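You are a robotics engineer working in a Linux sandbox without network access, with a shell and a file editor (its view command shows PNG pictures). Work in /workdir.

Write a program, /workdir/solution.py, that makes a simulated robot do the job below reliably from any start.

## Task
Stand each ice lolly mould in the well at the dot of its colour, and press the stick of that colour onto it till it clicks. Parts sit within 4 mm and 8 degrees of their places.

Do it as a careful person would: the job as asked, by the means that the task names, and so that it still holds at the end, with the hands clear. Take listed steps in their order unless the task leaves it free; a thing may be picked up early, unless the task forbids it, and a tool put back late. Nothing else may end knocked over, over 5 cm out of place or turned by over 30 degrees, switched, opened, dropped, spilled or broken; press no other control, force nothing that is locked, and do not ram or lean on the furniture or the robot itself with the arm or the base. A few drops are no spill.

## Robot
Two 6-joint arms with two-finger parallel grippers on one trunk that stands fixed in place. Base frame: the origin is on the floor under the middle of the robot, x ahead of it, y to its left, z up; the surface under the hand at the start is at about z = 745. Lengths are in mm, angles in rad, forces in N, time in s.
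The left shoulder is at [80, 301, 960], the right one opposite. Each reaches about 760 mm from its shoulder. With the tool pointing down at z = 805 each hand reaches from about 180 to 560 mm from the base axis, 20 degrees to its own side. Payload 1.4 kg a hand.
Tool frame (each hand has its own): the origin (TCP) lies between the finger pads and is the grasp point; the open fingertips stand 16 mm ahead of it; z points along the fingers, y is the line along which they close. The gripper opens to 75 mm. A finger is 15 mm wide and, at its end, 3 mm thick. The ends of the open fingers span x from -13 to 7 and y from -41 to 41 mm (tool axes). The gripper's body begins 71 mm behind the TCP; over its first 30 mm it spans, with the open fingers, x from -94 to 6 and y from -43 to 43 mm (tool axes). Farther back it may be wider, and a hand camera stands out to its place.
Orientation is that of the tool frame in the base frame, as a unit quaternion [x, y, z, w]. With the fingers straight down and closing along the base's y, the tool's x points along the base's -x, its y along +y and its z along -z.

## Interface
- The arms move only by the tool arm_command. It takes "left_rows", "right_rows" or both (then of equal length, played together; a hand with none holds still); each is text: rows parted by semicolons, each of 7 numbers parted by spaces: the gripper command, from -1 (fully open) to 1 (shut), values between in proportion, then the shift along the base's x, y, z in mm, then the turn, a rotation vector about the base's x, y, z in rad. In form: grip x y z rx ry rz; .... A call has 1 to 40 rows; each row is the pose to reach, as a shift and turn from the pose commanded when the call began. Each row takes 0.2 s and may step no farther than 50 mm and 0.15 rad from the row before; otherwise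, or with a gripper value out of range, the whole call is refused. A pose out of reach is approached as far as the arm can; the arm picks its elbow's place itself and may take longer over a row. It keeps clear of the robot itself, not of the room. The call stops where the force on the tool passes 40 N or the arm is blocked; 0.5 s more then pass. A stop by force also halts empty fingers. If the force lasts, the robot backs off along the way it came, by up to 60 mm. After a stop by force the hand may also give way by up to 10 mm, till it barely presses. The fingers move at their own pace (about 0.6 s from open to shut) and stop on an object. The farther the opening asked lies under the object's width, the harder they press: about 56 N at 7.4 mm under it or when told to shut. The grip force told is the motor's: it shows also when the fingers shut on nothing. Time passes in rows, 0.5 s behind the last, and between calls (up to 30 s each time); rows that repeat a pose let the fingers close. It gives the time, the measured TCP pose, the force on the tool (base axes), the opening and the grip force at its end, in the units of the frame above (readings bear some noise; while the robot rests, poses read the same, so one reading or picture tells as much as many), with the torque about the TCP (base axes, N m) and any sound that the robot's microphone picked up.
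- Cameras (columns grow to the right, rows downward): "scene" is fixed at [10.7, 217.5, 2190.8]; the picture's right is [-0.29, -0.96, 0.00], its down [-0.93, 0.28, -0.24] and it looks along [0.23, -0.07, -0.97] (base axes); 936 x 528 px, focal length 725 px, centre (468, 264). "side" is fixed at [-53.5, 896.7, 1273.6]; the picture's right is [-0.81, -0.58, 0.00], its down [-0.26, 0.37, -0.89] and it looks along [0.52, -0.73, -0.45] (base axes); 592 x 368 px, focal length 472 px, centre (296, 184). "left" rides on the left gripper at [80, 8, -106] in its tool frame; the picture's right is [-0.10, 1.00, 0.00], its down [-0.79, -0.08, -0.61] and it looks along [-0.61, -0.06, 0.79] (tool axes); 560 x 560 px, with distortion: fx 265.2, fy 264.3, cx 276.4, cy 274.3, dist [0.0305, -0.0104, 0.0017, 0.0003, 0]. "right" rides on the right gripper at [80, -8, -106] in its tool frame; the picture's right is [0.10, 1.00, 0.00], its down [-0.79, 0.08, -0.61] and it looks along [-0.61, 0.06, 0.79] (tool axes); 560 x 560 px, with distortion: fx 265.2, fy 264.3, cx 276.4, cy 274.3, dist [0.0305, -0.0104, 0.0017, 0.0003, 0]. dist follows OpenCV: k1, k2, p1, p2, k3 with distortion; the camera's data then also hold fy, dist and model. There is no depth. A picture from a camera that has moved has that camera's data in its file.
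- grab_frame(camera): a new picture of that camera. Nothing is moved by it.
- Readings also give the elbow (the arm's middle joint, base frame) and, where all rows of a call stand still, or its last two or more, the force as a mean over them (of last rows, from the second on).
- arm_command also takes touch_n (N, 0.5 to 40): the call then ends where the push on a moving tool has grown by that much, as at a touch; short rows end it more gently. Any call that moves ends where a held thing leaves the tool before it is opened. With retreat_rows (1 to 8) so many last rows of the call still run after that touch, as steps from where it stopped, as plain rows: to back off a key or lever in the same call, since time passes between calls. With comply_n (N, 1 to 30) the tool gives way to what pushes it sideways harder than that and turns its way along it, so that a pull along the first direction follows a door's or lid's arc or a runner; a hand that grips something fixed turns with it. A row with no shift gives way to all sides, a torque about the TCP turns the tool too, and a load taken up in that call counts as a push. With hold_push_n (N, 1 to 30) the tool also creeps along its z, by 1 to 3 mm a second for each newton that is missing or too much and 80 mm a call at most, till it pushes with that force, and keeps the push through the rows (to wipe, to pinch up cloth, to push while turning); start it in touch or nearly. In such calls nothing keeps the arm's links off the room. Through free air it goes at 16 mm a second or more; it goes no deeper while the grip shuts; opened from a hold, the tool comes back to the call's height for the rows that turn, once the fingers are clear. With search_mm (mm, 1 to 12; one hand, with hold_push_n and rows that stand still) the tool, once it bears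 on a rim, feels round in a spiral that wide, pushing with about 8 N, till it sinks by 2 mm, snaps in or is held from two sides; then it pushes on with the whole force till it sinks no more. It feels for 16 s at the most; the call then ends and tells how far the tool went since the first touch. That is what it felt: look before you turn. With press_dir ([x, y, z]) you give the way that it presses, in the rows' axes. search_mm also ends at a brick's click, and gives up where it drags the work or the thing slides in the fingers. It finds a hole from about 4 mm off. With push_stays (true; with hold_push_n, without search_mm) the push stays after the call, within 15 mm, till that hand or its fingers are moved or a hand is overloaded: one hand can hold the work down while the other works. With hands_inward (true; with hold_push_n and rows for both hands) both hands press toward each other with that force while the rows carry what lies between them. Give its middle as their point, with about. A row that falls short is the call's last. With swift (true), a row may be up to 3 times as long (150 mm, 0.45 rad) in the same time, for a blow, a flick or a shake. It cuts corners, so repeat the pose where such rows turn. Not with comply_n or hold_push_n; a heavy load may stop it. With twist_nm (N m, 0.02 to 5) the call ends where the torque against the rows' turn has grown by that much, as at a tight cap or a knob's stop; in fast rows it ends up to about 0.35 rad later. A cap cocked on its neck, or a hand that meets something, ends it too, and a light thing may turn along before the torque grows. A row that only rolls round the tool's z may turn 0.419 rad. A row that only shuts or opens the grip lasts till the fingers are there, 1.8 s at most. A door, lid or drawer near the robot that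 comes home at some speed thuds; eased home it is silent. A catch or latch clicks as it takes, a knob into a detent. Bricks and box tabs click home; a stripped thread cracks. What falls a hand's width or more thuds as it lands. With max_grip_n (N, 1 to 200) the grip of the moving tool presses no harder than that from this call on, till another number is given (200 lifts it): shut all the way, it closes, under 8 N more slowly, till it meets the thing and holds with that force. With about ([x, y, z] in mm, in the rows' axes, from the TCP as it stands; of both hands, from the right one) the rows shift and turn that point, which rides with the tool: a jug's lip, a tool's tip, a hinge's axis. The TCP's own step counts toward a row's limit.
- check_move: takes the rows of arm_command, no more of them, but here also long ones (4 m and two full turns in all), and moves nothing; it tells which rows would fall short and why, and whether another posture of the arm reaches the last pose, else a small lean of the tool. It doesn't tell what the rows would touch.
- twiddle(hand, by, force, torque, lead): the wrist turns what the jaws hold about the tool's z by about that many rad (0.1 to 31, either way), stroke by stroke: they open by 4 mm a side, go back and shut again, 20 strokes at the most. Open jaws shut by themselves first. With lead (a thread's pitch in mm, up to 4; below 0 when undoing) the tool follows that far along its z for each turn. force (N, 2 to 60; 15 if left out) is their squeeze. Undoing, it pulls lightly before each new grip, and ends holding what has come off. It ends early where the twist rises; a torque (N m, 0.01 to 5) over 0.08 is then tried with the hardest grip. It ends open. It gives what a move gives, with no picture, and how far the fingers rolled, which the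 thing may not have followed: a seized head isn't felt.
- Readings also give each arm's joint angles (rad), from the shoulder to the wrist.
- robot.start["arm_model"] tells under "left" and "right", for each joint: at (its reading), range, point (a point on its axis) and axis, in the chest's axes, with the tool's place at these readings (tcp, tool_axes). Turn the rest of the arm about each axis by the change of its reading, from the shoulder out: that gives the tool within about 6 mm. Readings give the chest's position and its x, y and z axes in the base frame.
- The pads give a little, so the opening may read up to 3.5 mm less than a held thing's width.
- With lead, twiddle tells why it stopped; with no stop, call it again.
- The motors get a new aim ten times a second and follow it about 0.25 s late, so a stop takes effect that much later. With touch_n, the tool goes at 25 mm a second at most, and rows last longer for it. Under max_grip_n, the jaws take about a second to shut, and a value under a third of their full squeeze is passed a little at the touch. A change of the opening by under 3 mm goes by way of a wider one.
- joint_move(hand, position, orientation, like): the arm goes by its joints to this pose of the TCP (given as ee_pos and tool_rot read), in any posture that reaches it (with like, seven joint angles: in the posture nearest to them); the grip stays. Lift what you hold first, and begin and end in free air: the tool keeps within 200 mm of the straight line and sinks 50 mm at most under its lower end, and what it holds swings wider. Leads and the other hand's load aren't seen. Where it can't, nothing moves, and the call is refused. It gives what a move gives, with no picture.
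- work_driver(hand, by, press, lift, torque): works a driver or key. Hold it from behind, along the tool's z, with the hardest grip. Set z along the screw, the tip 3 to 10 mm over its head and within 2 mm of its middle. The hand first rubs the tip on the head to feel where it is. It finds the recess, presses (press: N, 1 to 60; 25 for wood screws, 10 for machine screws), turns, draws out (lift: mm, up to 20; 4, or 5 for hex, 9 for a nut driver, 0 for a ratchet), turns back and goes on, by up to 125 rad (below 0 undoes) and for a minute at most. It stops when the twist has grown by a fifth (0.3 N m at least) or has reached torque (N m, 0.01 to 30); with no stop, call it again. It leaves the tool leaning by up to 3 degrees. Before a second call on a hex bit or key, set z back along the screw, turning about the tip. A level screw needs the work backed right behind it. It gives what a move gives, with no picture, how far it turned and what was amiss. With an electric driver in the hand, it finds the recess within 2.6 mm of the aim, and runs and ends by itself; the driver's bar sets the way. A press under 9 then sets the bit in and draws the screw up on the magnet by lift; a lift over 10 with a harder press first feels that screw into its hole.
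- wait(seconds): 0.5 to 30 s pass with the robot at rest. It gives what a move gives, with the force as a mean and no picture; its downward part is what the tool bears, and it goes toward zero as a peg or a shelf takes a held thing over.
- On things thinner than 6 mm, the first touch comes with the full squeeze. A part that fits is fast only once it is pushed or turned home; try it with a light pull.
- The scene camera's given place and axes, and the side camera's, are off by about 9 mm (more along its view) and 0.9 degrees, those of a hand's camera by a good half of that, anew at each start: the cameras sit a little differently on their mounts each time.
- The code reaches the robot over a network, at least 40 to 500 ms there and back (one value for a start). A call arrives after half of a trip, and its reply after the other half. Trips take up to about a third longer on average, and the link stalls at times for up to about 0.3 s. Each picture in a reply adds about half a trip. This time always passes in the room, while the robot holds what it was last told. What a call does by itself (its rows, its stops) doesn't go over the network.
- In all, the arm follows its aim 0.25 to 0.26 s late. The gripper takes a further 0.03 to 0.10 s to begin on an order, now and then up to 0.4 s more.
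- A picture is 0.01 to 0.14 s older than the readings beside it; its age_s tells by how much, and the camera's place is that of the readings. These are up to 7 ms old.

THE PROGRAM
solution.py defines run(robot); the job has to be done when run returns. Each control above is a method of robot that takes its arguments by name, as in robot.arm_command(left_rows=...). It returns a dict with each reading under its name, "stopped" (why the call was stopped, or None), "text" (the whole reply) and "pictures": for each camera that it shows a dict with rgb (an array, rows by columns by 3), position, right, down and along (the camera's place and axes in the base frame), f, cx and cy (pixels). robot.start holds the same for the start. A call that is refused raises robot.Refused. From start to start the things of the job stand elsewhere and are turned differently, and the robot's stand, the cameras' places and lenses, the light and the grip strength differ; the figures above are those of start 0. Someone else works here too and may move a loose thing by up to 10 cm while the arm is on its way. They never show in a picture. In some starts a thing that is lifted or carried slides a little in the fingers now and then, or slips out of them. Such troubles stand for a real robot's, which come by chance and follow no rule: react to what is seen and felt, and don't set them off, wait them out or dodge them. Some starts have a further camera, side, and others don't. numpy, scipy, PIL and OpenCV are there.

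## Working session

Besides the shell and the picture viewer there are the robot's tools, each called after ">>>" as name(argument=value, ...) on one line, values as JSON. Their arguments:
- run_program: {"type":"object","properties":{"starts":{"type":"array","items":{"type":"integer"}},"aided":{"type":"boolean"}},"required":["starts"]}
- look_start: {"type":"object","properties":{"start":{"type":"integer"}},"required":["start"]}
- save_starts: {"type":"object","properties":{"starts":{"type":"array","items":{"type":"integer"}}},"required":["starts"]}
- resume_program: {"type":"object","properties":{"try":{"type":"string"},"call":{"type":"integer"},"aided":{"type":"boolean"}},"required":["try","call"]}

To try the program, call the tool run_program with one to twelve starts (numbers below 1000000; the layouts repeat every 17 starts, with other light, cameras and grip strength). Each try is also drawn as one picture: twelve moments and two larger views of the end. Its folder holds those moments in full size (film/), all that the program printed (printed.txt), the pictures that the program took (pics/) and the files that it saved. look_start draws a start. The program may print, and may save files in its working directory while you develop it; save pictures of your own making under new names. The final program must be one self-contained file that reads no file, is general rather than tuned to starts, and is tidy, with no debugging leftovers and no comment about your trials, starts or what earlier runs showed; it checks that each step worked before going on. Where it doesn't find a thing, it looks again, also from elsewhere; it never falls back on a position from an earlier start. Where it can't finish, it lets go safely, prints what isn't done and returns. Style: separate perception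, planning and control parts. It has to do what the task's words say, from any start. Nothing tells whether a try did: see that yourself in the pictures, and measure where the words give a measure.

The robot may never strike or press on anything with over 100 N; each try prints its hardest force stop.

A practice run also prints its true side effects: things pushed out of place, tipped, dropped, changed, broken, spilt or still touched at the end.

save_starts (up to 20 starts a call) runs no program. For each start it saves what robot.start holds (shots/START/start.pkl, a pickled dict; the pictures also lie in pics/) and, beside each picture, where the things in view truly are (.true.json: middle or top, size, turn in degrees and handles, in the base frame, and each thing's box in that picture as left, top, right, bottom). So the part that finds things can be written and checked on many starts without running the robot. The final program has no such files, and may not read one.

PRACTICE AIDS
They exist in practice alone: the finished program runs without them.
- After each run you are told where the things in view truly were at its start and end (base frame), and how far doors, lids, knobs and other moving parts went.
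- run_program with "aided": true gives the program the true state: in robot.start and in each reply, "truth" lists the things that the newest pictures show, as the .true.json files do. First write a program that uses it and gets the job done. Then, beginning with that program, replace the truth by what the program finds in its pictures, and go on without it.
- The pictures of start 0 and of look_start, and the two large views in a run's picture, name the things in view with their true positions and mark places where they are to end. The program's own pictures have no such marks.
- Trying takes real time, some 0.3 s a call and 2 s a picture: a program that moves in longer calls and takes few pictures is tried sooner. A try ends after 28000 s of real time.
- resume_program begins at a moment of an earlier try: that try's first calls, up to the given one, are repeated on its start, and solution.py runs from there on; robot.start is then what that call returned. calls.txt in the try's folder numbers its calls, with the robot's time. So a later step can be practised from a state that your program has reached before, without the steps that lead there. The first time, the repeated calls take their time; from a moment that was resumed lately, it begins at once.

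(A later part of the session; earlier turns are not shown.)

```bash
cd /workdir && sed -n 1084,1118p solution.py; echo ...; sed -n 2578,2640p solution.py
```

```text
        """Whether a stick is so far in its mould that it would take the mould along."""
        return part.kind == "stick" and self.entered(part)

    def suppose_seated(self, part):
        """Lets a mould that was let go in its well have sunk all the way; a stick that has clicked is home for good."""
        frame, local = self.seat(part)
        local = min((local @ way for way in WAYS_ROUND), key=lambda T: apart(T, part.local)[1])
        if part.kind == "mould":
            part.reset(local, spread(1, 2.5), frame)
        elif part.clicked:
            part.reset(local, spread(0.5, 1), frame)
            frame.loosen(spread((0.8, 0.8, 0), 1.2))
            part.home = True
        else:
            part.loosen(spread((0, 0, 5), 0))

    def review(self, part):
        """Notes whether a part that has not clicked and that no hand holds is home; if so, it rides on the stand from now on."""
        sideways, upward, angle = self.off_seat(part)
        part.home = part.kind == "mould" and part.sure and sideways < 4 and abs(upward) < 4 and angle < rad(8)
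        parent = self.stand if part.home else None
        if part.parent is not parent:
            part.attach(parent)
        return part.home

    def let_slide(self, part, mm, degrees):
        part.loosen(sliding(part.local, mm, degrees))

    # ---- pictures

    def view(self, camera, picture):
        view = View(camera, picture)
        if camera not in self.cameras:
            self.cameras[camera] = Frame(self.belief, view.pose, spread((9, 9, 16), 0.9))
        view.arms = {h: (t.reading, t.gap) for h, t in self.tools.items()}
...
        eyes = [*carry(over(35), np.array([(300, 0, 0), (0, 0, -300)])), *self.watched_from.get(part, ())]
        vantage = self.planner.vantage(part, eyes, over(35))
        if vantage:
            self.arms.opening[vantage[0]] = OPEN
            self.travel(*vantage)
            cameras.append(vantage[0])
            self.watched_from[part] = [world.cameras[vantage[0]].pose[:3, 3]]
        measure()
        snaps = self.arms.snaps
        try:
            (self.stand_in_well if part.kind == "mould" else self.press_on)(part, hand, over, measure)
        except Trouble:
            if self.arms.snaps == snaps:
                raise
        self.let_go(part, hand, frame)
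        part.clicked = part.kind == "stick" and self.arms.snaps > snaps
        self.check(part, cameras)

    def stand_in_well(self, mould, hand, over, measure):
        """Lowers a mould into its well; where its foot lands on the rim, it is raised and aimed anew."""
        for aim in AIMS:
            if not self.world.entered(mould):
                self.glide(hand, over(35))
                measure()
                self.arms.settle(hand, shift(*aim) @ over(31), 1.2, mould.local, 0.3, 4)
                self.glide(hand, shift(*aim) @ over(14), speed=CREEP)
            if self.world.off_seat(mould)[1] < 21:
                self.glide(hand, over(-3), speed=CREEP)
                if self.world.off_seat(mould)[1] < 6:
                    return
                break
        self.glide(hand, over(50))
        raise Trouble(f"the {mould} doesn't go into its well")

    def press_on(self, stick, hand, over, measure):
        """Lowers a stick's blade into its mould, and presses harder step by step till it clicks."""
        world, tool = self.world, self.world.tools[hand]
        if not world.entered(stick):
            self.glide(hand, over(64), over(36))
            measure()
            self.arms.settle(hand, over(31), 1.2, stick.local, 0.3, 3)
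        snaps, aim = self.arms.snaps, np.zeros(3)
        for height, force in PRESSING:
            if height < world.off_seat(stick)[1] or force > 4:
                self.moved(hand, self.arms.push(hand, pose(p=aim) @ over(height), -force * UP))
                aim += 0.5 * (over(height) - tool.pose)[:3, 3] * (1, 1, 0)
            if self.arms.snaps > snaps:
                break

    def check(self, part, cameras):
        """Looks whether a part that was let go sits on its seat."""
        world = self.world
        world.suppose_seated(part)
        if not any([self.look(camera, world.seat(part)[0], part)[1][part] for camera in cameras]):
            part.sure = bool(self.confirm(part))
        if not part.clicked and not world.review(part):
            raise Trouble(f"the {part} doesn't sit right")


# ======================================================================================
# The job
# ======================================================================================
```

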